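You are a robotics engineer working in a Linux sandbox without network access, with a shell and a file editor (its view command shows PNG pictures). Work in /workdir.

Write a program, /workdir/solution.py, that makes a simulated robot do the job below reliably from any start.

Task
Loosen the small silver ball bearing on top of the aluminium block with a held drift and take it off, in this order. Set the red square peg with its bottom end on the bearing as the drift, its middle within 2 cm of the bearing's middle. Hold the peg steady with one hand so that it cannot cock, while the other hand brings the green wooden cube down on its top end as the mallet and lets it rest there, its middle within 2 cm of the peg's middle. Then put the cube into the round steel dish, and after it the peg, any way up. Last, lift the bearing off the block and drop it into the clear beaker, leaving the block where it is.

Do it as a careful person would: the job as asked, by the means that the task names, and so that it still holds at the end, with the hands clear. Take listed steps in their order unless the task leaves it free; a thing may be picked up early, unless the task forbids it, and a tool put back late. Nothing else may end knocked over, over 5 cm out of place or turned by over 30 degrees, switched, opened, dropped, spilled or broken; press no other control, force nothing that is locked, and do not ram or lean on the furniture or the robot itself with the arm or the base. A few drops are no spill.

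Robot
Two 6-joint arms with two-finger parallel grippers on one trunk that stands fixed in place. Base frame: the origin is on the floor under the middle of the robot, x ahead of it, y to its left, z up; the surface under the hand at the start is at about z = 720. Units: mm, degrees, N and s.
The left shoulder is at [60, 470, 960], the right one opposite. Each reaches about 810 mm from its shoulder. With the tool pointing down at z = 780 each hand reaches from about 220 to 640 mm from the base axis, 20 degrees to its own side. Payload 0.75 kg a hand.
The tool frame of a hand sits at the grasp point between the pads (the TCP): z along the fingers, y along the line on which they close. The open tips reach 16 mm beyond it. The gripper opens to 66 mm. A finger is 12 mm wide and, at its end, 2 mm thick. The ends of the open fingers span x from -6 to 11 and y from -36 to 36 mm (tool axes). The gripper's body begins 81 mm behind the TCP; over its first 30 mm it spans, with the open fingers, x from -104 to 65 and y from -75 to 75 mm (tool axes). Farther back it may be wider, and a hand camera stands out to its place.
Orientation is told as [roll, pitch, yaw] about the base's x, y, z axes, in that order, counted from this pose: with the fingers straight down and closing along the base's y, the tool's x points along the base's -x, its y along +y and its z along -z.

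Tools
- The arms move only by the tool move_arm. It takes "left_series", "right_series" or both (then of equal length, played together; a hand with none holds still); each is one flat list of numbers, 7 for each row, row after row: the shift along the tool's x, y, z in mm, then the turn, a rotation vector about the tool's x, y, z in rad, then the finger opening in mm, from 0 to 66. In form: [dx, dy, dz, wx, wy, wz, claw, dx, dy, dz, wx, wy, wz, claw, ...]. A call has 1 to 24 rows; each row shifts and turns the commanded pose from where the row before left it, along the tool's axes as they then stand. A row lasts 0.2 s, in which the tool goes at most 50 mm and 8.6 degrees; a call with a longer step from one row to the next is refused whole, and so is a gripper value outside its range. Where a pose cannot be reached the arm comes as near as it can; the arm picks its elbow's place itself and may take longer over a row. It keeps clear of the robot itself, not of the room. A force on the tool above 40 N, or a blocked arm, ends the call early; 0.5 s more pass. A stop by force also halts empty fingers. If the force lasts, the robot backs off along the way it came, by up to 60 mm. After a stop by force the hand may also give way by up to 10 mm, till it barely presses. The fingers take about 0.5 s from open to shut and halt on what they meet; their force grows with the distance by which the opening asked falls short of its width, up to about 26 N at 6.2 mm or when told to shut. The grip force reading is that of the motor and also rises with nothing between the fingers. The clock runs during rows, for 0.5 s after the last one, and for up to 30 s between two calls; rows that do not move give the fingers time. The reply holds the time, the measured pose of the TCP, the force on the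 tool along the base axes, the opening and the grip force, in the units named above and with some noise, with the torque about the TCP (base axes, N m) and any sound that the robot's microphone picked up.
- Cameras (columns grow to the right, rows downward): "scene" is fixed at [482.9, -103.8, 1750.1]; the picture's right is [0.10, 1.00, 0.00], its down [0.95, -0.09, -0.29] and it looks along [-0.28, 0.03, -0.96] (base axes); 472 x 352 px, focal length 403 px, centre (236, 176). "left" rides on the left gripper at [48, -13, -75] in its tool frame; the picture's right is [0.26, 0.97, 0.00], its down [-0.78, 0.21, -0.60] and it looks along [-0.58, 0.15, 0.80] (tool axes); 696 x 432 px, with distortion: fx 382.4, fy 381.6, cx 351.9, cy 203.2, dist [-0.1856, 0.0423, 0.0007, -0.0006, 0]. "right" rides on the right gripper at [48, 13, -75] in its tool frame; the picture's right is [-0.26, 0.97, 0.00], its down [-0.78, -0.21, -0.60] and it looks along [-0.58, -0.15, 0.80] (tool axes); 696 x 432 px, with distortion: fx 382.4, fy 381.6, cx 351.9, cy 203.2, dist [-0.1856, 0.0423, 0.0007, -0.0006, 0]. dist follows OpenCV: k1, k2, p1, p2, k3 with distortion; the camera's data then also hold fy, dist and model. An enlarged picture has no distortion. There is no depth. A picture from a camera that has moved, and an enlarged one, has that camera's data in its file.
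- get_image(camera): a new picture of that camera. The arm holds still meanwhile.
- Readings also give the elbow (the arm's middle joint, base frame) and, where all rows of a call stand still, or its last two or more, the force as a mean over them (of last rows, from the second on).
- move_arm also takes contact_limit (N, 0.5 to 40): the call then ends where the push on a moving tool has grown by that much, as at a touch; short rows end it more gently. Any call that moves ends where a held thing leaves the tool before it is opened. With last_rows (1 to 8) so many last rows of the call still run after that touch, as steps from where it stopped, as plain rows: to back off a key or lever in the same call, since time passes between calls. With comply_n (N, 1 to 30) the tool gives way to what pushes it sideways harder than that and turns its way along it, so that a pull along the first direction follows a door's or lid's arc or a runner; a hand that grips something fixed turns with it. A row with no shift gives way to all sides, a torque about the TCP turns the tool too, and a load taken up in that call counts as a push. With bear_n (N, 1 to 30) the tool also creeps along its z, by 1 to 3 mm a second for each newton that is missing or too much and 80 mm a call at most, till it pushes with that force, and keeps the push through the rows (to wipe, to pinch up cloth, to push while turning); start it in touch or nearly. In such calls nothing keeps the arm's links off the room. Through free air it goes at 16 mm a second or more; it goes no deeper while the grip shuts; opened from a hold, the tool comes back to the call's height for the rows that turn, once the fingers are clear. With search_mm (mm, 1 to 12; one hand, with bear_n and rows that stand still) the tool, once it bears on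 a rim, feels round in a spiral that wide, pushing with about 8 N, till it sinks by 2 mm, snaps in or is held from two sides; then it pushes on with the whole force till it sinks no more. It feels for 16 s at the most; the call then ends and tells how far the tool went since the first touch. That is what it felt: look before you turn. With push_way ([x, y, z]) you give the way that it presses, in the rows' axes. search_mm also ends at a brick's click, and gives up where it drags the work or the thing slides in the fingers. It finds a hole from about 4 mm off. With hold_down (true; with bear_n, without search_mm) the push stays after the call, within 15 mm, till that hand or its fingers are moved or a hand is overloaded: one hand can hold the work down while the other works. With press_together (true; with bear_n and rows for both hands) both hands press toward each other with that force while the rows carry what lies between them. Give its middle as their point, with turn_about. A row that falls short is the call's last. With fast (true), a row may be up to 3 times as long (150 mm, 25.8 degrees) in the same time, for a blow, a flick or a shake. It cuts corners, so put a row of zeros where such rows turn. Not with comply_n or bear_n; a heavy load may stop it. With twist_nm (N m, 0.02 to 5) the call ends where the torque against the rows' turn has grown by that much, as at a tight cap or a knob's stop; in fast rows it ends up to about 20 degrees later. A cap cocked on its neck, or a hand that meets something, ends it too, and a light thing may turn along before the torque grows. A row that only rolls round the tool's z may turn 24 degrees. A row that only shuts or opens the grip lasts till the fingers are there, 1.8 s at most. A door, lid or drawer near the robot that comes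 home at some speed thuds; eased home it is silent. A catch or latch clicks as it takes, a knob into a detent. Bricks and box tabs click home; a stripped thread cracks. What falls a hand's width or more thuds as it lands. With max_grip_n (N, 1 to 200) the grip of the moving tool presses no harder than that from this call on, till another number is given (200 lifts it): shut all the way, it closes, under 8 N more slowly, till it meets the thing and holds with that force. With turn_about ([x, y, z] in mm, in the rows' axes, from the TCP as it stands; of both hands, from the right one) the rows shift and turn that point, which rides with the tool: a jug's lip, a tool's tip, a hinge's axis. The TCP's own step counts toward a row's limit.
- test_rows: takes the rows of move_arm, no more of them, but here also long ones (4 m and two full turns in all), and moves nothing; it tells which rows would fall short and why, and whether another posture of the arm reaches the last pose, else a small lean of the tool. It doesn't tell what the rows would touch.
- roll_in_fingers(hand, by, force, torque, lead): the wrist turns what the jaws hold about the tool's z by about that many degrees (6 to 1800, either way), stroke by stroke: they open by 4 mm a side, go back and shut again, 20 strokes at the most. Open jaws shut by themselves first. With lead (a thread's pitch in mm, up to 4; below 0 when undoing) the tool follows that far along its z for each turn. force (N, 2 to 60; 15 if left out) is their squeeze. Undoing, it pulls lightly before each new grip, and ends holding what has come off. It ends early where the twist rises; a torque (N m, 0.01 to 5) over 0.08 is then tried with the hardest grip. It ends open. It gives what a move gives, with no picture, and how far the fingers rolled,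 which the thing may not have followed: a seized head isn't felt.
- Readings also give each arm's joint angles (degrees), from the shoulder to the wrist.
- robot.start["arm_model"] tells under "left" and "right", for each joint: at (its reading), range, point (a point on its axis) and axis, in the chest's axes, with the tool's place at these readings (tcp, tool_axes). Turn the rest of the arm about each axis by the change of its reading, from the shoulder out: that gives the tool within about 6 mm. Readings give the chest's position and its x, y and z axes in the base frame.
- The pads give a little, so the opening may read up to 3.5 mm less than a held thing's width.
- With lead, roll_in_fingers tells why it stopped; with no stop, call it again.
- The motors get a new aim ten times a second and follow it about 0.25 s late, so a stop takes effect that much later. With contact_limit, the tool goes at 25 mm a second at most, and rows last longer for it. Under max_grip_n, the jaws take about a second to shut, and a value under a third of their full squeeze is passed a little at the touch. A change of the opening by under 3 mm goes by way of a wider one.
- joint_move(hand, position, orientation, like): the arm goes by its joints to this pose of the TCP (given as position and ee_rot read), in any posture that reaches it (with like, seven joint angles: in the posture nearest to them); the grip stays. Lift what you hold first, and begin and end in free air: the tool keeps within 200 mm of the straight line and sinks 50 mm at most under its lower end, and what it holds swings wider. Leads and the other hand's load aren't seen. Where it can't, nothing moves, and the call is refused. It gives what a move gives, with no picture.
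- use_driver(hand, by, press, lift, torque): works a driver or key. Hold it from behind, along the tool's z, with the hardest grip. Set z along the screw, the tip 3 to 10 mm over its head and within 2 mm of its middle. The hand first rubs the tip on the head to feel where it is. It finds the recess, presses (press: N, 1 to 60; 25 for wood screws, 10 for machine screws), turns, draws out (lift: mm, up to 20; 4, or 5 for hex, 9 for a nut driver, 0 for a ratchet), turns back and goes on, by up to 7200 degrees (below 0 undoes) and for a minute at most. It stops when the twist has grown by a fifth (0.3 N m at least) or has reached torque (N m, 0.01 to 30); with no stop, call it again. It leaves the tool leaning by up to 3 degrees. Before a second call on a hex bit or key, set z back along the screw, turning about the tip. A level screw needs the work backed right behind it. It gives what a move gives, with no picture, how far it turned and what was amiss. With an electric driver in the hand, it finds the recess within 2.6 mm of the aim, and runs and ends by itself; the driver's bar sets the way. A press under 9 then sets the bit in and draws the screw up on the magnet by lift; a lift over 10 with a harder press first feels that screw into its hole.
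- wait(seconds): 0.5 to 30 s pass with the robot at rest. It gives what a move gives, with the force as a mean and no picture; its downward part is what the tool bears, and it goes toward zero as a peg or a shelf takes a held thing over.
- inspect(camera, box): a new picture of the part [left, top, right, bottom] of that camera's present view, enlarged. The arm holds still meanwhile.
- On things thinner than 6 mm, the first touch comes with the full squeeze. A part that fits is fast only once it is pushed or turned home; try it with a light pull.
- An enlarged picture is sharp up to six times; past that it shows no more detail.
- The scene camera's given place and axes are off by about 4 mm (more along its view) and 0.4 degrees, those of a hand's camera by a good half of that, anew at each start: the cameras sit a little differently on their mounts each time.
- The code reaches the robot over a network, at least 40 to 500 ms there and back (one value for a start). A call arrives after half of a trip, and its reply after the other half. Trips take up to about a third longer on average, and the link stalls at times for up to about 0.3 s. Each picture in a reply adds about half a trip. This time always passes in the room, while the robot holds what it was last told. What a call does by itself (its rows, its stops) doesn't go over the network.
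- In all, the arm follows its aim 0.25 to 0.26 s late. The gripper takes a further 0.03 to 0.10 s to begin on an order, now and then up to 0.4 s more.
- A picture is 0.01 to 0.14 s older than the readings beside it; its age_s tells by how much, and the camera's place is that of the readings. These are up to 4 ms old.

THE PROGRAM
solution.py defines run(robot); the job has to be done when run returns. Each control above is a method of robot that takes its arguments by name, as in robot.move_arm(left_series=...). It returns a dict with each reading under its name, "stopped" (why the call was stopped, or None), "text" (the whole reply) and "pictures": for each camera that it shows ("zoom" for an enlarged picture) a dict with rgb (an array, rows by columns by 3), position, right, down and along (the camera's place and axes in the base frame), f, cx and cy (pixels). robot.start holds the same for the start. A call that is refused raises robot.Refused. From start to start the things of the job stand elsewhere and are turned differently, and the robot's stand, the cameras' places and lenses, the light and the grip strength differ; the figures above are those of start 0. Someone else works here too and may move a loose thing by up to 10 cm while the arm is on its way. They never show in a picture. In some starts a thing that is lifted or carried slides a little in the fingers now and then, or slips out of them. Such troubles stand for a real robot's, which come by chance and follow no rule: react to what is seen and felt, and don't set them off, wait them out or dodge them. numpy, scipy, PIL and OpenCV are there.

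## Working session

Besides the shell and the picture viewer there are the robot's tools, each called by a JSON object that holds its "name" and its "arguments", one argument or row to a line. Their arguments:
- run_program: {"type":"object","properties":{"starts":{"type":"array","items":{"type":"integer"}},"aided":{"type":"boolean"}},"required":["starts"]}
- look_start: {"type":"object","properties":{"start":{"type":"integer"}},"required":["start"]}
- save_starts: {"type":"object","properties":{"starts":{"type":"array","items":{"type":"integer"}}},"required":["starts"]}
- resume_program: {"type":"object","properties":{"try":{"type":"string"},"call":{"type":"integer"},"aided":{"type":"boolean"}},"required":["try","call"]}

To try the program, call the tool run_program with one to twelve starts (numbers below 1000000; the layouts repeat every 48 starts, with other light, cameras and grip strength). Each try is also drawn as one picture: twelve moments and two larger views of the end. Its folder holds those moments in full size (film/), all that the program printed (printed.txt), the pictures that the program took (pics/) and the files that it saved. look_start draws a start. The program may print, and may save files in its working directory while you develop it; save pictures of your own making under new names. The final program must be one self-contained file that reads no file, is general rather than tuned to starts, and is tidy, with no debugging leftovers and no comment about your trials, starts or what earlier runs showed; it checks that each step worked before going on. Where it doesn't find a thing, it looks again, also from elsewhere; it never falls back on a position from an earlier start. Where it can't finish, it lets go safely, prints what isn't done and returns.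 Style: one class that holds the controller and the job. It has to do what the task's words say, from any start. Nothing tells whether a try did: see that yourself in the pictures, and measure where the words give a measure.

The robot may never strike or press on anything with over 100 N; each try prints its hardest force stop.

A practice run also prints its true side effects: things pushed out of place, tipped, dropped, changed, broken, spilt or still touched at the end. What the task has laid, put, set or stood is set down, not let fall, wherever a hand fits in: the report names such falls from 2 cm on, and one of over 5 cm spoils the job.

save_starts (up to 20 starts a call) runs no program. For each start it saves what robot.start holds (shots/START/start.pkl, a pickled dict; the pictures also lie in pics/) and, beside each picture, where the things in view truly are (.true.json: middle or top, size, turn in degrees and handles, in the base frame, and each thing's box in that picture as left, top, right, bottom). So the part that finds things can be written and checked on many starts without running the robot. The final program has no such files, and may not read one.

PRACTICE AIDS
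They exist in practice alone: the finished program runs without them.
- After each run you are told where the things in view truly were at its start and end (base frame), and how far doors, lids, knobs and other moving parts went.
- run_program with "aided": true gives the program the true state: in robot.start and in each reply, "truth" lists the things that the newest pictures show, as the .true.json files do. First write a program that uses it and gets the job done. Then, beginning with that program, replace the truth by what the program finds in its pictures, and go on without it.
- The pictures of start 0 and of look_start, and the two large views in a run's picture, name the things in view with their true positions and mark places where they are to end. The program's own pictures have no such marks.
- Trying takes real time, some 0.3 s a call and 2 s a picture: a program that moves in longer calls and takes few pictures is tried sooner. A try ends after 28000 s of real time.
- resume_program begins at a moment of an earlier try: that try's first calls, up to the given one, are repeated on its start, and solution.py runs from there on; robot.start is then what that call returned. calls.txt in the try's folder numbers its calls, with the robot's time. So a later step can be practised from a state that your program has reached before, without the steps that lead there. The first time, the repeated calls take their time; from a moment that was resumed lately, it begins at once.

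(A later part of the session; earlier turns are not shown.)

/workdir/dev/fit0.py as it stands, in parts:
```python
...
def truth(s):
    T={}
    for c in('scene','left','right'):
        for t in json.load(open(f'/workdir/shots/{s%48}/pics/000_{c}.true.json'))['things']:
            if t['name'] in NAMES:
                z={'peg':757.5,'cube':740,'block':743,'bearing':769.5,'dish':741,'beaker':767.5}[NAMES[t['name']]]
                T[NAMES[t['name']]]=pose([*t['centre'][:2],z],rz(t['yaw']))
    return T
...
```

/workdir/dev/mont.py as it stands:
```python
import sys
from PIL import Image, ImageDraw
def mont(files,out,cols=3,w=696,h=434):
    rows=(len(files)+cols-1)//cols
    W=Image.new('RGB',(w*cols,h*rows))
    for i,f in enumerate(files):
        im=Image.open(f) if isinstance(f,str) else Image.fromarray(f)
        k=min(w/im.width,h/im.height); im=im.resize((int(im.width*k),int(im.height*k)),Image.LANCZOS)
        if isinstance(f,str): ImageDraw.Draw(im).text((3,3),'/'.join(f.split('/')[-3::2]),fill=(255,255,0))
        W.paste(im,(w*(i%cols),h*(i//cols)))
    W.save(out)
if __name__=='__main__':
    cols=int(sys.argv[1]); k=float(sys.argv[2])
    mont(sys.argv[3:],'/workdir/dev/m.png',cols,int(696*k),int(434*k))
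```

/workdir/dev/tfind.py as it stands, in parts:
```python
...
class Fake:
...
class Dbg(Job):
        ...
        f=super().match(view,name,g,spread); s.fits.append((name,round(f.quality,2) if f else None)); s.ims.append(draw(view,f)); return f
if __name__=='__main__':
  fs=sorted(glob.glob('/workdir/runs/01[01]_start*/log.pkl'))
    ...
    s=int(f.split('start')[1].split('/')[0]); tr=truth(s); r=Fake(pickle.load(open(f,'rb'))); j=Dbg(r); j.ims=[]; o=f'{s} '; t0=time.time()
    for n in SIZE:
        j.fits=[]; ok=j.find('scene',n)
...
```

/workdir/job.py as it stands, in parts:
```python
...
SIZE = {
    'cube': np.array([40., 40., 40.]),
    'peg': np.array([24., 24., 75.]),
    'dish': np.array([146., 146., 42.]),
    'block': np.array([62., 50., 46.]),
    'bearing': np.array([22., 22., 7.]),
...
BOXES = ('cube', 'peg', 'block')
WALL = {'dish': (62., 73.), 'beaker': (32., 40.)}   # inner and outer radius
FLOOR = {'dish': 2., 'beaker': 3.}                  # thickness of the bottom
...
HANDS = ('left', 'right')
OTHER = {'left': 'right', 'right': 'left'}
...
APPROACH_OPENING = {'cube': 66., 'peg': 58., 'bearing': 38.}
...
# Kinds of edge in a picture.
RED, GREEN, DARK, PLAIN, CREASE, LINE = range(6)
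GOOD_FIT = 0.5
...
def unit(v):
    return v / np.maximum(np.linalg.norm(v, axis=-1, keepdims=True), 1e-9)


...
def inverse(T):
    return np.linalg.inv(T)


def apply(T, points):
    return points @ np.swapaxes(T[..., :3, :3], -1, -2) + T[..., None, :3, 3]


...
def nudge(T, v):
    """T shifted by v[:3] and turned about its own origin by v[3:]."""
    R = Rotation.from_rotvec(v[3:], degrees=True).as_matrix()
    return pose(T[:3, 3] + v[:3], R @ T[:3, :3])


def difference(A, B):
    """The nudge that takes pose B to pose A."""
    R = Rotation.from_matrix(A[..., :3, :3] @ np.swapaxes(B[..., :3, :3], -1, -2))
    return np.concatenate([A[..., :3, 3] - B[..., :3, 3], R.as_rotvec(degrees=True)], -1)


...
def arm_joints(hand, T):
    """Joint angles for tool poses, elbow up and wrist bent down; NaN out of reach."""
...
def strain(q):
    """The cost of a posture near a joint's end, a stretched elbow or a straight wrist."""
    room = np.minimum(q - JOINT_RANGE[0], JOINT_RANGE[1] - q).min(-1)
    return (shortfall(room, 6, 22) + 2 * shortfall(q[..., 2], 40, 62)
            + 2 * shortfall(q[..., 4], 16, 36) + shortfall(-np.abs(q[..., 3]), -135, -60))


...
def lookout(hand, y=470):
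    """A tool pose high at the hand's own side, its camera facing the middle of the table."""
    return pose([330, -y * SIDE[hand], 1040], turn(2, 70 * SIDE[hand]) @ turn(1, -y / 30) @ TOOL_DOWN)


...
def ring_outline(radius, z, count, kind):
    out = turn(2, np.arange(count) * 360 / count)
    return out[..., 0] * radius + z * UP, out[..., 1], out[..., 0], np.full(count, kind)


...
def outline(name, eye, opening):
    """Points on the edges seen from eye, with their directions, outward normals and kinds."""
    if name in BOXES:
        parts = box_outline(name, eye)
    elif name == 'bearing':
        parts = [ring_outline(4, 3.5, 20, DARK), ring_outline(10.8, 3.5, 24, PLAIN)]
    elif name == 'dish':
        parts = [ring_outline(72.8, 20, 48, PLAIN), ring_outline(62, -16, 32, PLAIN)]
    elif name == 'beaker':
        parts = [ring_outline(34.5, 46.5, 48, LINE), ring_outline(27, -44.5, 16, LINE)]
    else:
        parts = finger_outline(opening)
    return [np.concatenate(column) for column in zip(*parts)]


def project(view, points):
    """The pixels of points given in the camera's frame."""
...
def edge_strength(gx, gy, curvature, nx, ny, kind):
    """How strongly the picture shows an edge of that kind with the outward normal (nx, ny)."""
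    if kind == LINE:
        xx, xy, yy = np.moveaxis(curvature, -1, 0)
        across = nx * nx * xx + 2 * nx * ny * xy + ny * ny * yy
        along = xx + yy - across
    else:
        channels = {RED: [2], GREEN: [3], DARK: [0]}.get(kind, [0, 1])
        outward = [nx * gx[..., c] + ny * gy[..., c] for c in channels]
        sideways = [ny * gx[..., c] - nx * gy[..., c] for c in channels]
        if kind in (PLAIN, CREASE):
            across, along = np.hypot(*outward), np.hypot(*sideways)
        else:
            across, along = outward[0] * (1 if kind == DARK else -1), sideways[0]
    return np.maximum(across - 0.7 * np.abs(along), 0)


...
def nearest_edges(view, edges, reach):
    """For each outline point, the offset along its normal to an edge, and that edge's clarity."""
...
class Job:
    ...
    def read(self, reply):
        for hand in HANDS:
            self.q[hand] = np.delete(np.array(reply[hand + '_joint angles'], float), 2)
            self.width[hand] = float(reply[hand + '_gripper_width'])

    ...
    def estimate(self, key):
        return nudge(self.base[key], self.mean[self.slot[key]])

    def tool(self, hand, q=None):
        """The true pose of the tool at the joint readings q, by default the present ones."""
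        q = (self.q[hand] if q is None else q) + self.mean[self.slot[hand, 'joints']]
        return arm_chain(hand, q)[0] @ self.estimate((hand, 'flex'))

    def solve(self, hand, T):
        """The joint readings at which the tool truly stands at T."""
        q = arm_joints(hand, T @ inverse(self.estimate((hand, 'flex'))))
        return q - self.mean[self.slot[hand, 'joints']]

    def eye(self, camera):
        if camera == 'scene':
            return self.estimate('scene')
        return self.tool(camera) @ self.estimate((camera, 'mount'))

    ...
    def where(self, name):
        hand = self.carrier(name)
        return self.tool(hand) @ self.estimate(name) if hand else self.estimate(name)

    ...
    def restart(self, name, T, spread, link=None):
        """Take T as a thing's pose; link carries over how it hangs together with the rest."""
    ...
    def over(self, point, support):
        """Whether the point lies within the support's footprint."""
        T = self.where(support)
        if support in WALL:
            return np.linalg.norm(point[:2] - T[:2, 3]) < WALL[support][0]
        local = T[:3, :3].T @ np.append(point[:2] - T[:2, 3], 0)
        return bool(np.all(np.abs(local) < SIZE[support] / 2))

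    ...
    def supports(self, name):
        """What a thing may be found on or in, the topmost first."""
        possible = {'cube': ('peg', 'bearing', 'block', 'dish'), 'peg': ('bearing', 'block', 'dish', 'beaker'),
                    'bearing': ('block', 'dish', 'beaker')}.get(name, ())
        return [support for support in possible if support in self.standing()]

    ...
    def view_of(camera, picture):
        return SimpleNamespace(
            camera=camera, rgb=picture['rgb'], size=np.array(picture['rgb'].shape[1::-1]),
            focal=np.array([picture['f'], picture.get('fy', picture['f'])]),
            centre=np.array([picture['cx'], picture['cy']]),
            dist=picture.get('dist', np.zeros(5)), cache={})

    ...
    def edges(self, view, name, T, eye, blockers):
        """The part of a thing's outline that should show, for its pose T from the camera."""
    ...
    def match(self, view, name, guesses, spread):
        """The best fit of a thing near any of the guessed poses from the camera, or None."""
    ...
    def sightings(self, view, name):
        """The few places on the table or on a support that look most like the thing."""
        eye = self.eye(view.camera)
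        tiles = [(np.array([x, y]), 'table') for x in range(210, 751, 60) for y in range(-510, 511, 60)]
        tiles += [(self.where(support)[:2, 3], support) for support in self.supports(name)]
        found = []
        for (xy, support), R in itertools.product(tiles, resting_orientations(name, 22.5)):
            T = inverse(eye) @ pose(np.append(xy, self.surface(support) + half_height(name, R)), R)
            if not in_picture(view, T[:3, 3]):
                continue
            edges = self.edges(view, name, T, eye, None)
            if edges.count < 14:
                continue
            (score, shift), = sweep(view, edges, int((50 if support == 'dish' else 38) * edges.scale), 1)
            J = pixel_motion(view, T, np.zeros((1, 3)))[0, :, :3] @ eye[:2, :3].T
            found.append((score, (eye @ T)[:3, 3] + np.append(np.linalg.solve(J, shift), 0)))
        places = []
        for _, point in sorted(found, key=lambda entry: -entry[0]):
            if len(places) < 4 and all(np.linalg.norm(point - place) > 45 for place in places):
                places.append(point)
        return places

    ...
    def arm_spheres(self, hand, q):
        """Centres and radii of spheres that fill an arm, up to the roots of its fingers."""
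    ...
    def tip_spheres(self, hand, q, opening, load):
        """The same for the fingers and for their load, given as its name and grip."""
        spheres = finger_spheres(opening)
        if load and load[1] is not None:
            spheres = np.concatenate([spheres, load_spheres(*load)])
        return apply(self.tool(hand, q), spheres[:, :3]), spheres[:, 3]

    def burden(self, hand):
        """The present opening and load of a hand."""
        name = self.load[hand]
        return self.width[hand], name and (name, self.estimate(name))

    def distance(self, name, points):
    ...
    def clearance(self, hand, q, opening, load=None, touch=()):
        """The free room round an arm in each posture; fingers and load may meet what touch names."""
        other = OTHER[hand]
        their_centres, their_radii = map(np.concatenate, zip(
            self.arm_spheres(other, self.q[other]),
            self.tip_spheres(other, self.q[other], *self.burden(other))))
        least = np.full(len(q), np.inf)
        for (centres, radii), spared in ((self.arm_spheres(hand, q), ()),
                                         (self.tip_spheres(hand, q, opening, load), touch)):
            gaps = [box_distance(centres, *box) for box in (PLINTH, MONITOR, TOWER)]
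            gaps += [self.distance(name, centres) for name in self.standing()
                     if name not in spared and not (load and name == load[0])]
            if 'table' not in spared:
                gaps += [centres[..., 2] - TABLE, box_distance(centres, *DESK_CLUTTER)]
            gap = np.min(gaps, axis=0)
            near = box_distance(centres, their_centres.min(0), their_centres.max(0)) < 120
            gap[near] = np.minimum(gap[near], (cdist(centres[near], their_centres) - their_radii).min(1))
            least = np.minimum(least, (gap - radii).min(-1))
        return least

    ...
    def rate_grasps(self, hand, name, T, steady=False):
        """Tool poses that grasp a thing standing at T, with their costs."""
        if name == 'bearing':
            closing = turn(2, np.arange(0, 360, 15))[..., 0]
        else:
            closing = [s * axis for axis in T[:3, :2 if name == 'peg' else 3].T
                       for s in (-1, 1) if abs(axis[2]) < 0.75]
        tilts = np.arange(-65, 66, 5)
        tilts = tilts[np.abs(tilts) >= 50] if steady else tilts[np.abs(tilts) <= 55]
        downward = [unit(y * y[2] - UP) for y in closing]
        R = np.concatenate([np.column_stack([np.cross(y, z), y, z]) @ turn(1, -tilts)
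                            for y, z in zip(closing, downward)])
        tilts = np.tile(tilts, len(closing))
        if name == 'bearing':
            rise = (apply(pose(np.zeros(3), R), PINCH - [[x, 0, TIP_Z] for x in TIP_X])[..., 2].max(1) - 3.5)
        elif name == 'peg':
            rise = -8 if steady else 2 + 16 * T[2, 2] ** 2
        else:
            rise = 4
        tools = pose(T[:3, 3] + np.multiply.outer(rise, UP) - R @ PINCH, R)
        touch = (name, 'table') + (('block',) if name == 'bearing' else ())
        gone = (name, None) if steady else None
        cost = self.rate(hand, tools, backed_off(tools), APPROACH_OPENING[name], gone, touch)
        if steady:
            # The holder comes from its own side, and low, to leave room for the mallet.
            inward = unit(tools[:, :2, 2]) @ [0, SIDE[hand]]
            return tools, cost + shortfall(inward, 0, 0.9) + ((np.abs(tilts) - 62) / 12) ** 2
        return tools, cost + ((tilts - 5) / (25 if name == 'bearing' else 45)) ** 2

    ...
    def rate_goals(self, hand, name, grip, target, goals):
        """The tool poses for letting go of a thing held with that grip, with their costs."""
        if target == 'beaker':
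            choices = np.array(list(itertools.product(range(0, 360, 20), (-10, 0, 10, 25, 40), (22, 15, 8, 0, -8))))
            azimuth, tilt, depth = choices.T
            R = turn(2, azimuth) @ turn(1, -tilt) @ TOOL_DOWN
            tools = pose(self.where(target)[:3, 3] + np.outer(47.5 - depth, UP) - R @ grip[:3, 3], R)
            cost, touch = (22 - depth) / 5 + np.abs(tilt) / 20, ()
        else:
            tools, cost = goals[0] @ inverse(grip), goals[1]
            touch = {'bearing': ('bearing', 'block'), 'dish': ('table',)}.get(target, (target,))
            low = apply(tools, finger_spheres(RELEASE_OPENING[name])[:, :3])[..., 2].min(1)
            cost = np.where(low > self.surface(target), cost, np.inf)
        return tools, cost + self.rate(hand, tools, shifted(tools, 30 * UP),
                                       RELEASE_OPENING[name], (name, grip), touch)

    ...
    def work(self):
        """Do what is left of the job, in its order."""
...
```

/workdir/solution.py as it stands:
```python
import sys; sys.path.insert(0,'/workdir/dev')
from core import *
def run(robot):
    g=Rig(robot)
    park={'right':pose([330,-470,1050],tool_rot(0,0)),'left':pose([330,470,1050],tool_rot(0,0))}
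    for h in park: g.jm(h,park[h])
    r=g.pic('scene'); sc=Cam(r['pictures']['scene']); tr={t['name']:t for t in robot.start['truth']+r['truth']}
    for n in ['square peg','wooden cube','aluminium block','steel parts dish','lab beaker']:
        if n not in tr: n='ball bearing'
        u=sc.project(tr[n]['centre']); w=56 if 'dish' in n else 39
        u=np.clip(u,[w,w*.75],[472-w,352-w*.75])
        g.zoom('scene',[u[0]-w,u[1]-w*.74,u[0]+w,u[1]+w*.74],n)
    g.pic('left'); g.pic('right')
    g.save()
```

View /workdir/dev/m.png

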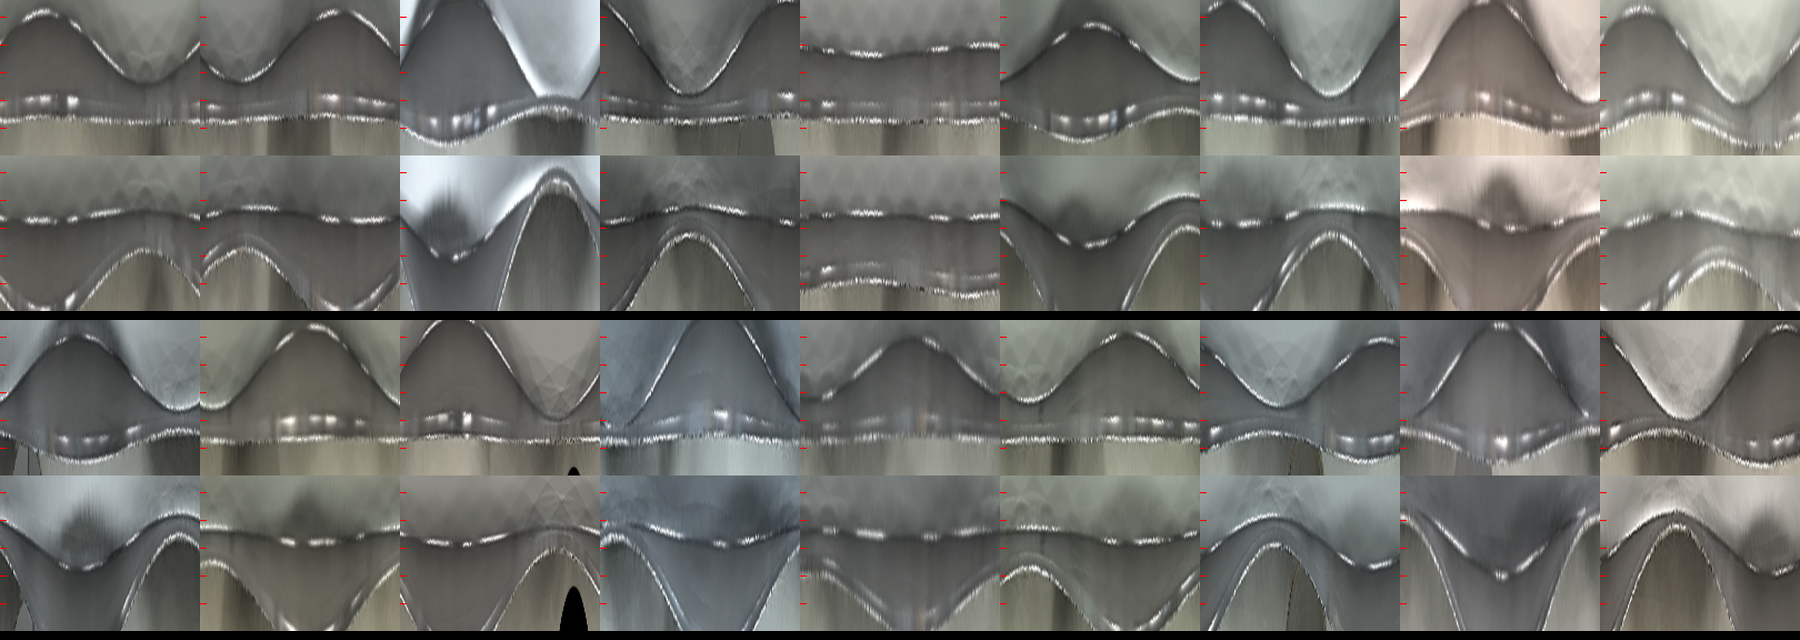

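```bash
cd /workdir; python3 - <<'E'
s=open('job.py').read()
s=s.replace("RED, GREEN, DARK, PLAIN, CREASE, LINE = range(6)","RED, GREEN, DARK, BRIGHT, PLAIN, CREASE, LINE = range(7)")
s=s.replace("channels = {RED: [2], GREEN: [3], DARK: [0]}.get(kind, [0, 1])","channels = {RED: [2], GREEN: [3], DARK: [0], BRIGHT: [0]}.get(kind, [0, 1])")
s=s.replace("[ring_outline(72.8, 20, 48, PLAIN), ring_outline(62, -16, 32, PLAIN)]","[ring_outline(74, 20, 48, DARK), ring_outline(64, -15, 32, BRIGHT)]")
open('job.py','w').write(s)
E
cat > dev/tring.py <<'E'
from tfind import *
fs=sorted(glob.glob('/workdir/runs/01[01]_start*/log.pkl'))
from scipy.optimize import least_squares
for name,k,rings in(('dish',6,[[74,20,48,DARK],[64,-15,32,BRIGHT]]),('beaker',7,[[34.5,46.5,48,LINE],[27,-44.5,16,LINE]]),('bearing',5,[[4,3.5,20,DARK],[10.8,3.5,24,PLAIN]])):
    D=[]; qs=[]
    for f in fs:
        s=int(f.split('start')[1].split('/')[0]); tr=truth(s); r=Fake(pickle.load(open(f,'rb'))); j=Dbg(r); j.ims=[]; j.fits=[]
        v=j.view_of('scene',r.L[k]['reply']['pictures']['zoom']); eye=j.eye('scene'); g=inverse(eye)@tr[name]
        fit=j.match(v,name,[g],np.diag([12,12,5,.5,.5,.5])**2.); T=nudge(fit.guess,fit.nudge); qs.append(fit.quality)
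        obs=[]
        for ring in rings:
            P,Dd,N,K=ring_outline(ring[0],ring[1],72,ring[3]); u=project(v,apply(T,P)); n=unit(project(v,apply(T,P+.2*N))-u)
            e=SimpleNamespace(pixels=u,normals=n,kinds=K,scale=fit.edges.scale); off,cl=nearest_edges(v,e,5); obs.append((u+off[:,None]*n,n,cl))
        D.append((v,g,(inverse(g)@T)[:3,3],obs))
    def res(x):
        o=[]
        for i,(v,g,d,obs) in enumerate(D):
            for m,(q,n,cl) in enumerate(obs):
                P=ring_outline(x[2*m],x[2*m+1],72,0)[0]+np.append(x[4+2*i:6+2*i],0); o.append(np.sum((project(v,apply(g,P))-q)*n,1)*cl)
        o.append([(x[1]-rings[0][1])*100]); return np.concatenate(o)
    x0=np.r_[rings[0][:2],rings[1][:2],np.concatenate([d[2][:2] for d in D])]
    r=least_squares(res,x0,loss='cauchy',f_scale=.7); print(name,r.x[:4].round(2).tolist(),np.median(np.abs(r.fun)),np.array(qs).round(2).tolist())
E
cd dev; python3 tring.py
```

```text
dish [74.08, 20.0, 63.47, -9.58] 0.45008431384762076 [0.72, 0.69, 0.72, 0.72, 0.74, 0.71, 0.7, 0.72, 0.71, 0.74, 0.68, 0.75, 0.73, 0.72, 0.74, 0.71, 0.69, 0.73]
beaker [34.16, 46.5, 26.59, -48.72] 0.627372780787042 [0.79, 0.79, 0.83, 0.85, 0.81, 0.85, 0.8, 0.78, 0.85, 0.88, 0.77, 0.8, 0.83, 0.79, 0.85, 0.82, 0.8, 0.82]
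bearing [3.87, 3.5, 10.89, 3.17] 0.1135229282904366 [0.72, 0.71, 0.69, 0.8, 0.81, 0.77, 0.73, 0.73, 0.71, 0.73, 0.76, 0.78, 0.73, 0.79, 0.75, 0.75, 0.66, 0.72]
```

```bash
cd /workdir; python3 - <<'E'
s=open('job.py').read()
s=s.replace("ring_outline(64, -15, 32, BRIGHT)","ring_outline(63.5, -10, 32, BRIGHT)")
s=s.replace("[ring_outline(34.5, 46.5, 48, LINE), ring_outline(27, -44.5, 16, LINE)]","[ring_outline(34.2, 46.5, 48, LINE), ring_outline(26.6, -46, 16, LINE)]")
s=s.replace("[ring_outline(4, 3.5, 20, DARK), ring_outline(10.8, 3.5, 24, PLAIN)]","[ring_outline(3.9, 3.5, 20, DARK), ring_outline(10.9, 3.3, 24, PLAIN)]")
s=s.replace("'dish': (62., 73.)","'dish': (60., 75.)").replace("np.array([146., 146., 42.])","np.array([148., 148., 42.])")
s=s.replace("""        places = []
        for _, point in sorted(found, key=lambda entry: -entry[0]):
            if len(places) < 4 and all(np.linalg.norm(point - place) > 45 for place in places):
                places.append(point)
""","""        places, taken = [], [other for other in WALL if other in self.base and other not in self.supports(name)]
        for _, point in sorted(found, key=lambda entry: -entry[0]):
            if (len(places) < 5 and all(np.linalg.norm(point - place) > 45 for place in places)
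                    and all(self.distance(other, point) > 12 and not self.over(point, other) for other in taken)):
                places.append(point)
""")
open('job.py','w').write(s)
E
sed -i "s/for n in SIZE:/for n in ('dish','beaker','block','peg','cube','bearing'):/" dev/tfind.py
cat > dev/tplan.py <<'E'
import sys,pickle,time; sys.path[:0]=['/workdir','/workdir/dev']
import numpy as np
from job import *
from fit0 import truth
np.set_printoptions(precision=0,suppress=True,linewidth=200)
class R:
    Refused=KeyError
    def __init__(s,st): s.start=st
    def wait(s,seconds): return None
class Sim(Job):
    def read(s,r):
        if r: super().read(r)
    def swing(s,h,q): s.q[h]=q
    def follow(s,h,path,pace,start=None):
        s.q[h]=path[-1].copy(); s.len+=np.linalg.norm(np.diff(s.tool(h,path)[:,:3,3],axis=0),axis=1).sum(); s.n+=1
        s.minq=np.minimum(s.minq,[path[:,2].min(),path[:,4].min()])
    def lower(s,h,T): s.q[h]=s.solve(h,T)
    def set_fingers(s,h,o):
        s.opening[h]=o[-1]; s.width[h]=o[-1]
        if o[-1]==0: s.width[h]=SIZE[s.cur][0]-1
    def look(s,h,aim=None): return dict.fromkeys(SIZE,True)
    def glance(s): pass
    def still_there(s,*a): return True
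    def survey(s): pass
    def desc(s,h,touch):
        T=s.tool(h); t=np.degrees(np.arctan2(-T[2,0],-T[2,2])); q=s.q[h]
        return f"{h[0]}{t:.0f}/{s.clearance(h,q[None],*s.burden(h),touch=touch)[0]:.0f}/{strain(q):.1f}"
    def grasp(s,h,name,T):
        s.cur=name; super().grasp(h,name,T); s.width[h],w=APPROACH_OPENING[name],s.width[h]
        s.out.append(name[:2]+':'+s.desc(h,(name,'table')+(('block',) if name=='bearing' else ()))); s.width[h]=w
    def detach(s,h,target):
        s.out.append('>'+target[:3]+':'+s.desc(h,(target,'block','table') if target not in WALL else ('table',))+(f' d{815-s.where("bearing")[2,3]:.0f}' if target=='beaker' else '')); super().detach(h,target)
def make(k,edit=None):
    j=Sim(R(pickle.load(open(f'/workdir/shots/{k}/start.pkl','rb')))); j.out=[]; j.len=0; j.n=0; j.minq=np.array([99,99])
    tr=truth(k)
    if edit: edit(tr)
    for n,T in tr.items(): j.restart(n,T,[1]*6)
    return j
if __name__=='__main__':
  for k in eval(sys.argv[1]):
    j=make(k); t0=time.time()
    for h in HANDS: j.swing(h,arm_joints(h,lookout(h)))
    try: j.work(); e=''
    except RuntimeError as x: e=str(x)
    print(k,' '.join(j.out),f'{j.len/1000:.1f}m {j.n} {time.time()-t0:.0f}s',j.minq,e,flush=True)
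E
export OMP_NUM_THREADS=1 OPENBLAS_NUM_THREADS=1; python3 dev/tfind.py 0 18 | sed 's/\[[^]]*\]//g' & python3 dev/tplan.py "range(4)"; wait
```

```text
0 pe:l35/45/0.0 >bea:l35/78/0.5 pe:l65/30/0.8 cu:r20/42/0.0 >peg:r20/16/0.0 cu:r20/19/0.0 >dis:r20/12/0.0 pe:r5/55/0.0 >dis:r5/15/0.0 be:r10/65/0.0 >bea:r-0/2/0.0 d22 7.1m 46 19s [49. 28.] 
1 pe:l30/58/0.1 >bea:l30/53/0.0 pe:l60/30/0.3 cu:r30/41/0.0 >peg:r30/13/0.0 cu:r30/16/0.0 >dis:r30/13/0.0 pe:r25/52/0.0 >dis:r25/15/0.0 be:l20/26/0.2 >bea:l0/2/0.0 d22 7.8m 48 18s [49. 42.] 
2 pe:l30/58/0.0 >bea:l30/106/0.0 pe:l60/30/0.2 cu:r30/46/0.0 >peg:r30/13/0.0 cu:r30/16/0.0 >dis:r30/13/0.0 pe:r5/55/0.0 >dis:r5/15/0.0 be:r10/76/0.0 >bea:r0/2/0.2 d22 7.4m 47 17s [45. 36.] 
3 pe:r5/29/0.0 >tab:r5/26/0.0 pe:r10/23/0.0 >bea:r10/117/0.0 pe:l60/30/0.7 cu:r30/29/0.0 >peg:r30/13/0.0 cu:r30/16/0.0 >dis:r30/13/0.0 pe:r10/54/0.0 >dis:r10/15/0.0 be:r10/76/0.0 >bea:r-0/2/0.0 d22 8.6m 55 18s [59. 29.] 
100 | dish  0.78,0.78| beak  0.81,0.81| bloc  0.84,0.84| peg  0.84,0.84| cube  0.87,0.87| bear  0.79,0.79 11s
101 | dish  0.77,0.77| beak  0.83,0.83| bloc  0.78,0.79| peg  0.73,0.71| cube  0.85,0.85| bear  0.76,0.75 10s
96 | dish  0.8,0.8| beak  0.84,0.84| bloc  0.26,0.27,0.42,0.39,0.73,0.73| peg  0.85,0.85| cube  0.83,0.84| bear  0.75,0.75 12s
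97 | dish  0.76,0.76| beak  0.87,0.87| bloc  0.81,0.81| peg  0.89,0.89| cube  0.83,0.83| bear  0.84,0.84 12s
98 | dish  0.74,0.74| beak  0.83,0.83| bloc  0.8,0.8| peg  0.82,0.82| cube  0.84,0.84| bear  0.84,0.84 11s
99 | dish  0.81,0.81| beak  0.87,0.87| bloc  0.77,0.77| peg  0.8,0.8| cube  0.82,0.82| bear  0.84,0.84 8s
102 | dish  0.77,0.77| beak  0.84,0.84| bloc  0.7,0.7| peg  0.76,0.77| cube  0.83,0.83| bear  0.79,0.79 8s
104 | dish  0.8,0.8| beak  0.8,0.8| bloc  0.76,0.76| peg  0.76,0.71| cube  0.83,0.83| bear  0.82,0.82 7s
106 | dish  0.74,0.74| beak  0.86,0.86| bloc  0.49,0.49,0.26,0.28,0.67,0.66| peg  0.84,0.84| cube  0.83,0.83| bear  0.77,0.78 10s
109 | dish  0.76,0.76| beak  0.91,0.91| bloc  0.44,0.44,0.68,0.68| peg  0.82,0.82| cube  0.81,0.81| bear  0.8,0.8 7s
112 | dish  0.74,0.74| beak  0.8,0.8| bloc  0.79,0.79| peg  0.8,0.8| cube  0.85,0.85| bear  0.83,0.83 8s
115 | dish  0.8,0.8| beak  0.83,0.83| bloc  0.74,0.74| peg  0.83,0.83| cube  0.84,0.84| bear  0.84,0.84 9s
119 | dish  0.73,0.73| beak  0.84,0.84| bloc  0.39,0.44,0.64,0.63| peg  0.84,0.84| cube  0.83,0.83| bear  0.78,0.78 8s
123 | dish  0.74,0.74| beak  0.84,0.84| bloc  0.83,0.83| peg  0.8,0.8| cube  0.77,0.78| bear  0.84,0.84 9s
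127 | dish  0.75,0.75| beak  0.89,0.89| bloc  0.82,0.82| peg  0.82,0.82| cube  0.85,0.85| bear  0.78,0.78 9s
131 | dish  0.79,0.79| beak  0.83,0.83| bloc  0.26,0.34,0.74,0.74| peg  0.82,0.82| cube  0.83,0.83| bear  0.81,0.81 13s
136 | dish  0.71,0.71| beak  0.83,0.83| bloc  0.71,0.71| peg  0.74,0.74| cube  0.86,0.86| bear  0.73,0.73 10s
141 | dish  0.79,0.79| beak  0.84,0.84| bloc  0.78,0.78| peg  0.86,0.87| cube  0.87,0.86| bear  0.81,0.81 8s
```

```bash
cd /workdir; python3 - <<'E'
s=open('job.py').read()
s=s.replace('''        """The free room round an arm in each posture; fingers and load may meet what touch names."""
        other = OTHER[hand]
        their_centres, their_radii = map(np.concatenate, zip(
            self.arm_spheres(other, self.q[other]),
            self.tip_spheres(other, self.q[other], *self.burden(other))))
''','''        """The free room round an arm in each posture; fingers and load may meet what touch names.

        With the other hand in touch, that hand is taken to have gone back to its lookout.
        """
        other = OTHER[hand]
        their_q = arm_joints(other, lookout(other)) if other in touch else self.q[other]
        their_centres, their_radii = map(np.concatenate, zip(
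            self.arm_spheres(other, their_q), self.tip_spheres(other, their_q, *self.burden(other))))
''')
s=s.replace('''        touch = (name, 'table') + (('block',) if name == 'bearing' else ())
''','''        touch = (name, 'table', OTHER[hand] if steady else None, 'block' if name == 'bearing' else None)
''')
s=s.replace("(22, 15, 8, 0, -8)","(12, 6, 0, -8)").replace("(22 - depth) / 5","(12 - depth) / 5")
open('job.py','w').write(s)
E
cat > dev/debug_tail.py <<'E'


# ======================================================= development wrapper
import time as _time, pickle as _pickle, traceback as _tb, copy as _copy
np.set_printoptions(precision=1, suppress=True, linewidth=200)
_NAMES={'square peg':'peg','wooden cube':'cube','aluminium block':'block','ball bearing':'bearing','steel parts dish':'dish','lab beaker':'beaker'}
class _Spy:
    def __init__(s,r): s._r=r; s.n=0; s.t=0; s.truth={}; s.start=r.start; s.Refused=r.Refused
    def __getattr__(s,k):
        f=getattr(s._r,k)
        def g(**kw):
            s.n+=1; r=f(**kw); s.t=r.get('time_s',s.t); s.last=r
            if r.get('pictures'): s.truth={_NAMES[t['name']]:t for t in r.get('truth',[]) if t['name'] in _NAMES}
            if r.get('stopped'): print('   STOP',k,r['stopped'],r['text'][:300].replace('\n',' | '))
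            return r
        return g
class Debug(Job):
    def __init__(s,robot):
        super().__init__(_Spy(robot)); s.states={}; s.notes=[]; s.canvas=None
    def p(s,*a): print(f'[{s.robot.n} {s.robot.t:.0f}s]',*a)
    def photograph(s,camera,box=None):
        v=super().photograph(camera,box); v.n=s.robot.n; v.canvas=v.rgb.copy(); s.view=v
        s.states[v.n]=_copy.deepcopy({k:getattr(s,k) for k in('q','width','load','holder','base','mean','cov','opening')}); s.states[v.n]['camera']=camera; s.states[v.n]['truth']=s.robot.truth
        return v
    def match(s,view,name,guesses,spread):
        f=super().match(view,name,guesses,spread); s.fit=f; return f
    def recognise(s,view,name,play=np.zeros(6)):
        s.fit=None; r=super().recognise(view,name,play); f=s.fit
        if r is not None: s.notes.append(f"{name[:4]}{'' if r else '!'}"+(f" {f.quality:.2f}/{f.surprise:.0f}" if f else ''))
        if f and hasattr(view,'canvas'):
            for p in f.edges.pixels: cv2.circle(view.canvas,(int(p[0]*16),int(p[1]*16)),18,(0,255,255) if r else (255,0,255),-1,cv2.LINE_AA,4)
        return r
    def errs(s):
        o=''
        for n,t in s.robot.truth.items():
            if n in s.base and n in('peg','cube','bearing'): o+=f" {n[:2]}{(s.where(n)[:3,3]-t['centre']).round().astype(int)}"+(f"t{t['tilt']}" if t.get('tilt') else '')
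        return o
    def look(s,hand,aim=None):
        s.notes=[]; r=super().look(hand,aim); s.p('look',hand[0],aim or '','|',', '.join(s.notes),'|',s.errs(), ('grip '+str(s.estimate(s.load[hand])[:3,3])+str(Rotation.from_matrix(s.estimate(s.load[hand])[:3,:3]).as_euler('zxy',degrees=True)[2:])) if s.load[hand] else '')
        im=s.view.canvas; cv2.putText(im,f'{s.view.n} {hand[0]} {aim or ""}',(5,425),0,.8,(255,255,0),2); cv2.imwrite(f'look_{s.view.n:03d}.jpg',im[...,::-1]); return r
    def glance(s):
        s.notes=[]
        try: super().glance()
        finally:
            if '!' in ''.join(s.notes): s.p('glance',', '.join(s.notes))
    def find(s,camera,name):
        n=s.robot.n; r=super().find(camera,name); s.p('find',camera,name,r and s.where(name)[:3,3],s.robot.n-n,'pics',f'{s.fit.quality:.2f}' if s.fit else ''); return r
    def reach(s,hand,T,within=1.2):
        n=s.robot.n; super().reach(hand,T,within); d=difference(s.tool(hand),T)
        if s.robot.n-n>2 or abs(d[2])>2: s.p('  reach',s.robot.n-n,d[:3])
    def lower(s,hand,T):
        n=s.robot.n
        try: super().lower(hand,T)
        finally: s.p('  lower',s.robot.n-n,difference(s.tool(hand),T),s.robot.last.get(hand+'_ft_force'))
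    def grasp(s,hand,name,T):
        s.p('GRASP',hand,name,T[:3,3],f'tilt {np.degrees(np.arctan2(-T[2,0],-T[2,2])):.0f} q',s.solve(hand,T).round())
        super().grasp(hand,name,T); s.p('  width',s.width[hand],'force',s.robot.last[hand+'_grasp_force'])
    def put(s,hand,target):
        s.p('PUT',hand,s.load[hand],target); n=s.load[hand]; super().put(hand,target)
        if target in SIZE: s.p('  off',s.where(n)[:3,3]-s.where(target)[:3,3],{k:(t['centre'],t.get('tilt')) for k,t in s.robot.truth.items() if k in(n,target)})
def run(robot):
    j=Debug(robot); t0=_time.process_time()
    try: j.run()
    except Exception: _tb.print_exc(); print(_tb.format_exc())
    print('cpu',round(_time.process_time()-t0),'offsets',j.mean[j.slot['left','joints']],j.mean[j.slot['right','joints']])
    _pickle.dump(j.states,open('states.pkl','wb'))
E
cat > mk.sh <<'E'
#!/bin/sh
cd /workdir; cat job.py dev/debug_tail.py $1 > solution.py; python3 -m py_compile solution.py
E
chmod +x mk.sh; ./mk.sh
export OMP_NUM_THREADS=1 OPENBLAS_NUM_THREADS=1; (python3 dev/tplan.py "range(0,24)" > dev/p0.txt &  python3 dev/tplan.py "range(24,48)" > dev/p1.txt; wait); cat dev/p0.txt dev/p1.txt | awk '{o=$1; for(i=2;i<=NF;i++){n=split($i,a,"/"); if(n==3){ if(a[2]<11 && $i !~ />bea:.0|>bea:.-0/ || a[3]>1.0 || $i ~ /tab/) o=o" "$i} else if (i>12) o=o" "$i}; print o}'
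```

```text
0 d12 7.1m 46 19s [49. 28.]
1 d12 7.7m 48 14s [49. 42.]
2 d12 7.4m 47 15s [45. 36.]
3 d12 7.1m 47 12s [57. 29.]
4 d12 7.2m 47 14s [49. 27.]
5 d12 7.1m 47 14s [55. 37.]
6 d12 7.2m 47 14s [56. 38.]
7 d12 7.3m 48 16s [48. 38.]
8 d12 7.2m 47 19s [57. 36.]
9 >peg:r35/10/0.0 cu:r35/10/0.0 d12 7.5m 47 18s [47. 37.]
10 d12 7.7m 47 18s [55. 32.]
11 pe:l30/4/0.2 d12 7.6m 48 15s [44. 29.]
12 >bea:r10/6/0.0 d12 7.3m 47 19s [53. 39.]
13 d12 7.5m 47 17s [55. 41.]
14 d12 7.4m 47 13s [55. 33.]
15 d12 7.1m 47 13s [55. 37.]
16 d12 7.0m 47 17s [56. 37.]
17 d12 7.3m 47 13s [52. 33.]
18 d12 7.8m 48 13s [50. 23.]
19 d12 6.8m 47 15s [58. 36.]
20 d12 7.6m 47 13s [55. 42.]
21 >tab:r20/70/0.0 >tab:r10/73/0.0 >tab:l10/78/0.0 8.5m 53 21s [46. 35.] the peg could not be brought to the dish
22 d12 7.3m 47 15s [45. 37.]
23 d12 7.1m 47 18s [54. 36.]
24 d12 7.2m 47 14s [54. 31.]
25 d12 7.1m 47 14s [55. 37.]
26 d12 7.7m 47 11s [47. 33.]
27 pe:r40/58/2.1 >tab:r20/25/0.0 >tab:r20/25/0.0 >tab:r20/25/0.0 8.3m 51 18s [46. 25.] the peg could not be brought to the dish
28 d12 7.1m 47 15s [45. 37.]
29 d12 7.2m 47 15s [45. 37.]
30 >bea:r10/6/0.0 d12 7.8m 48 15s [57. 32.]
31 >bea:r10/6/0.0 d12 7.7m 47 19s [54. 35.]
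32 d12 7.5m 47 17s [49. 32.]
33 hand cannot bring the cube to the peg
34 d12 7.7m 49 17s [53. 41.]
35 get at the cube
36 >tab:r10/45/0.0 >tab:l10/33/0.0 >tab:l10/33/0.0 8.4m 52 23s [54. 38.] the peg could not be brought to the dish
37 d12 7.5m 48 15s [49. 39.]
38 d12 7.1m 47 18s [53. 38.]
39 d12 7.6m 48 14s [57. 31.]
40 d12 7.2m 47 15s [54. 38.]
41 be:l40/61/1.5 d12 7.3m 48 12s [51. 25.]
42 d12 7.3m 47 13s [45. 37.]
43 d12 7.4m 48 13s [55. 42.]
44 >peg:r30/6/0.0 cu:r30/7/0.0 d12 7.4m 47 12s [49. 38.]
45 d12 7.1m 47 13s [59. 32.]
46 d12 7.3m 47 15s [54. 36.]
47 d12 7.1m 47 15s [55. 37.]
```

{"name": "run_program", "arguments": {
  "starts": [97],
  "aided": true
}}

```text
start 97: the program ran to its end; ended at 865 s after 527 calls; force stops 0; side effects: cube on the floor; picture: runs/012_start97/film.png
truly, at the start (base frame, mm): square peg middle [529.0, 158.0, 757.0], turned -50.0 degrees; ball bearing middle [470.0, 0.0, 769.0], turned -90.0 degrees; wooden cube middle [573.0, -292.0, 740.0], turned 77.0 degrees; steel parts dish middle [308.0, -146.0, 741.0], turned -101.0 degrees; lab beaker middle [349.0, 30.0, 767.0], turned -145.0 degrees; aluminium block middle [470.0, 0.0, 743.0], turned -90.0 degrees
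truly, at the end (base frame, mm): square peg middle [474.0, 1.0, 810.0], turned -179.0 degrees; ball bearing middle [470.0, -1.0, 769.0], turned -90.0 degrees; wooden cube middle [7.0, -654.0, 20.0], turned -61.0 degrees; steel parts dish middle [311.0, -141.0, 741.0], turned -104.0 degrees; lab beaker middle [349.0, 30.0, 767.0], turned -145.0 degrees; log book middle [508.0, 860.0, 1060.0], turned -88.0 degrees; video lead middle [666.0, 508.0, 755.0]
 | fing 0.74/0, peg 0.83/3, dish! 0.47/1, bloc 0.76/1, beak! 0.45/1 |  pe[ 5 -4  1] be[ 6 -1  1] cu[ 5 -1  1]t38 
[411 708s] look r  | cube 0.83/9, peg 0.63/2, bloc 0.68/1 |  pe[ 5 -4  1] be[ 6 -1  1] cu[ 4 -3  1]t38 grip [14.9  0.5 37.8][-127.3]
[411 708s] PUT right cube dish
   STOP move_arm stopped in row 18 (right hand): the held thing left the tool; the commanded pose is now the measured one time_s: 717.5 | left_position: [318.4, 469.3, 1038.6] | left_ee_rot: [-1.0, -14.5, -70.2] | left_ft_force: [0.3, 0.2, 0.4] | left_torque: [0.0, -0.02, 0.01] | left_gripper_width: 66.0 | left_grasp_force: 0.1 | left_joint angles: [-11.0, -20.5, 0.0, 116.2, 14.6, 83.2, -83.0] | left_elbow: [8.6, 460.7, 1265.6] | right_
Setback: the right arm was stopped (stopped in row 18 (right hand): the held thing left the tool; the commanded pose is now the measured one).
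[415 720s] look r  | cube! 0.00/0, cube! 0.00/2, bloc 0.67/4 |  pe[ 5 -4  1] be[ 6 -1  1] cu[367 388 840]t90 grip [14.9  0.5 37.8][-127.3]
[428 726s] find scene cube False 7 pics 0.00
[430 737s] look l  | fing 0.78/0, peg 0.83/3, dish! 0.47/1, bloc 0.76/1, beak! 0.46/2 |  pe[ 4 -4  1] be[ 6 -1  1] 
[437 737s] find left cube False 7 pics 0.03
[444 737s] find scene cube False 7 pics 0.00
[446 754s] look r  | fing 0.92/2, peg 0.58/1, dish 0.57/1, bloc 0.71/1, beak 0.51/1 |  pe[ 5 -4  1] be[ 6 -1  1] 
[453 754s] find right cube False 7 pics 0.00
[460 754s] find scene cube False 7 pics 0.00
[462 773s] look l  | fing 0.82/0, peg 0.83/3, dish 0.59/1, bloc 0.70/0, beak 0.54/2 |  pe[ 5 -4  1] be[ 6 -1  1] 
[469 773s] find left cube False 7 pics 0.00
[477 786s] find scene cube False 7 pics 0.00
[479 797s] look r  | fing 0.87/2, peg 0.79/4, dish 0.62/0, bloc 0.59/1, beak 0.58/1 |  pe[ 5 -4  1] be[ 6 -1  1] 
[486 797s] find right cube False 7 pics 0.00
[494 809s] find scene cube False 7 pics 0.00
[496 821s] look l  | fing 0.84/0, peg 0.81/4, dish 0.61/1, bloc 0.74/1, beak 0.66/1 |  pe[ 5 -4  1] be[ 6 -1  1] 
[503 821s] find left cube False 7 pics 0.00
[511 835s] find scene cube False 7 pics 0.00
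[513 846s] look r  | fing 0.86/2, peg 0.80/6, dish! 0.43/7, bloc 0.65/0, beak 0.64/0 |  pe[ 5 -4  1] be[ 6 -1  1] 
[519 846s] find right cube False 6 pics 0.00
[527 859s] find scene cube False 7 pics 0.01
Setback: the cube is nowhere to be seen.
Not done: putting the cube into the dish; putting the peg into the dish; putting the bearing into the beaker
cpu 171 offsets [-0.3  0.2 -0.6  1.1 -1.2 -0.6] [-0.6  0.6 -1.  -0.2  0.5  2.2]
```

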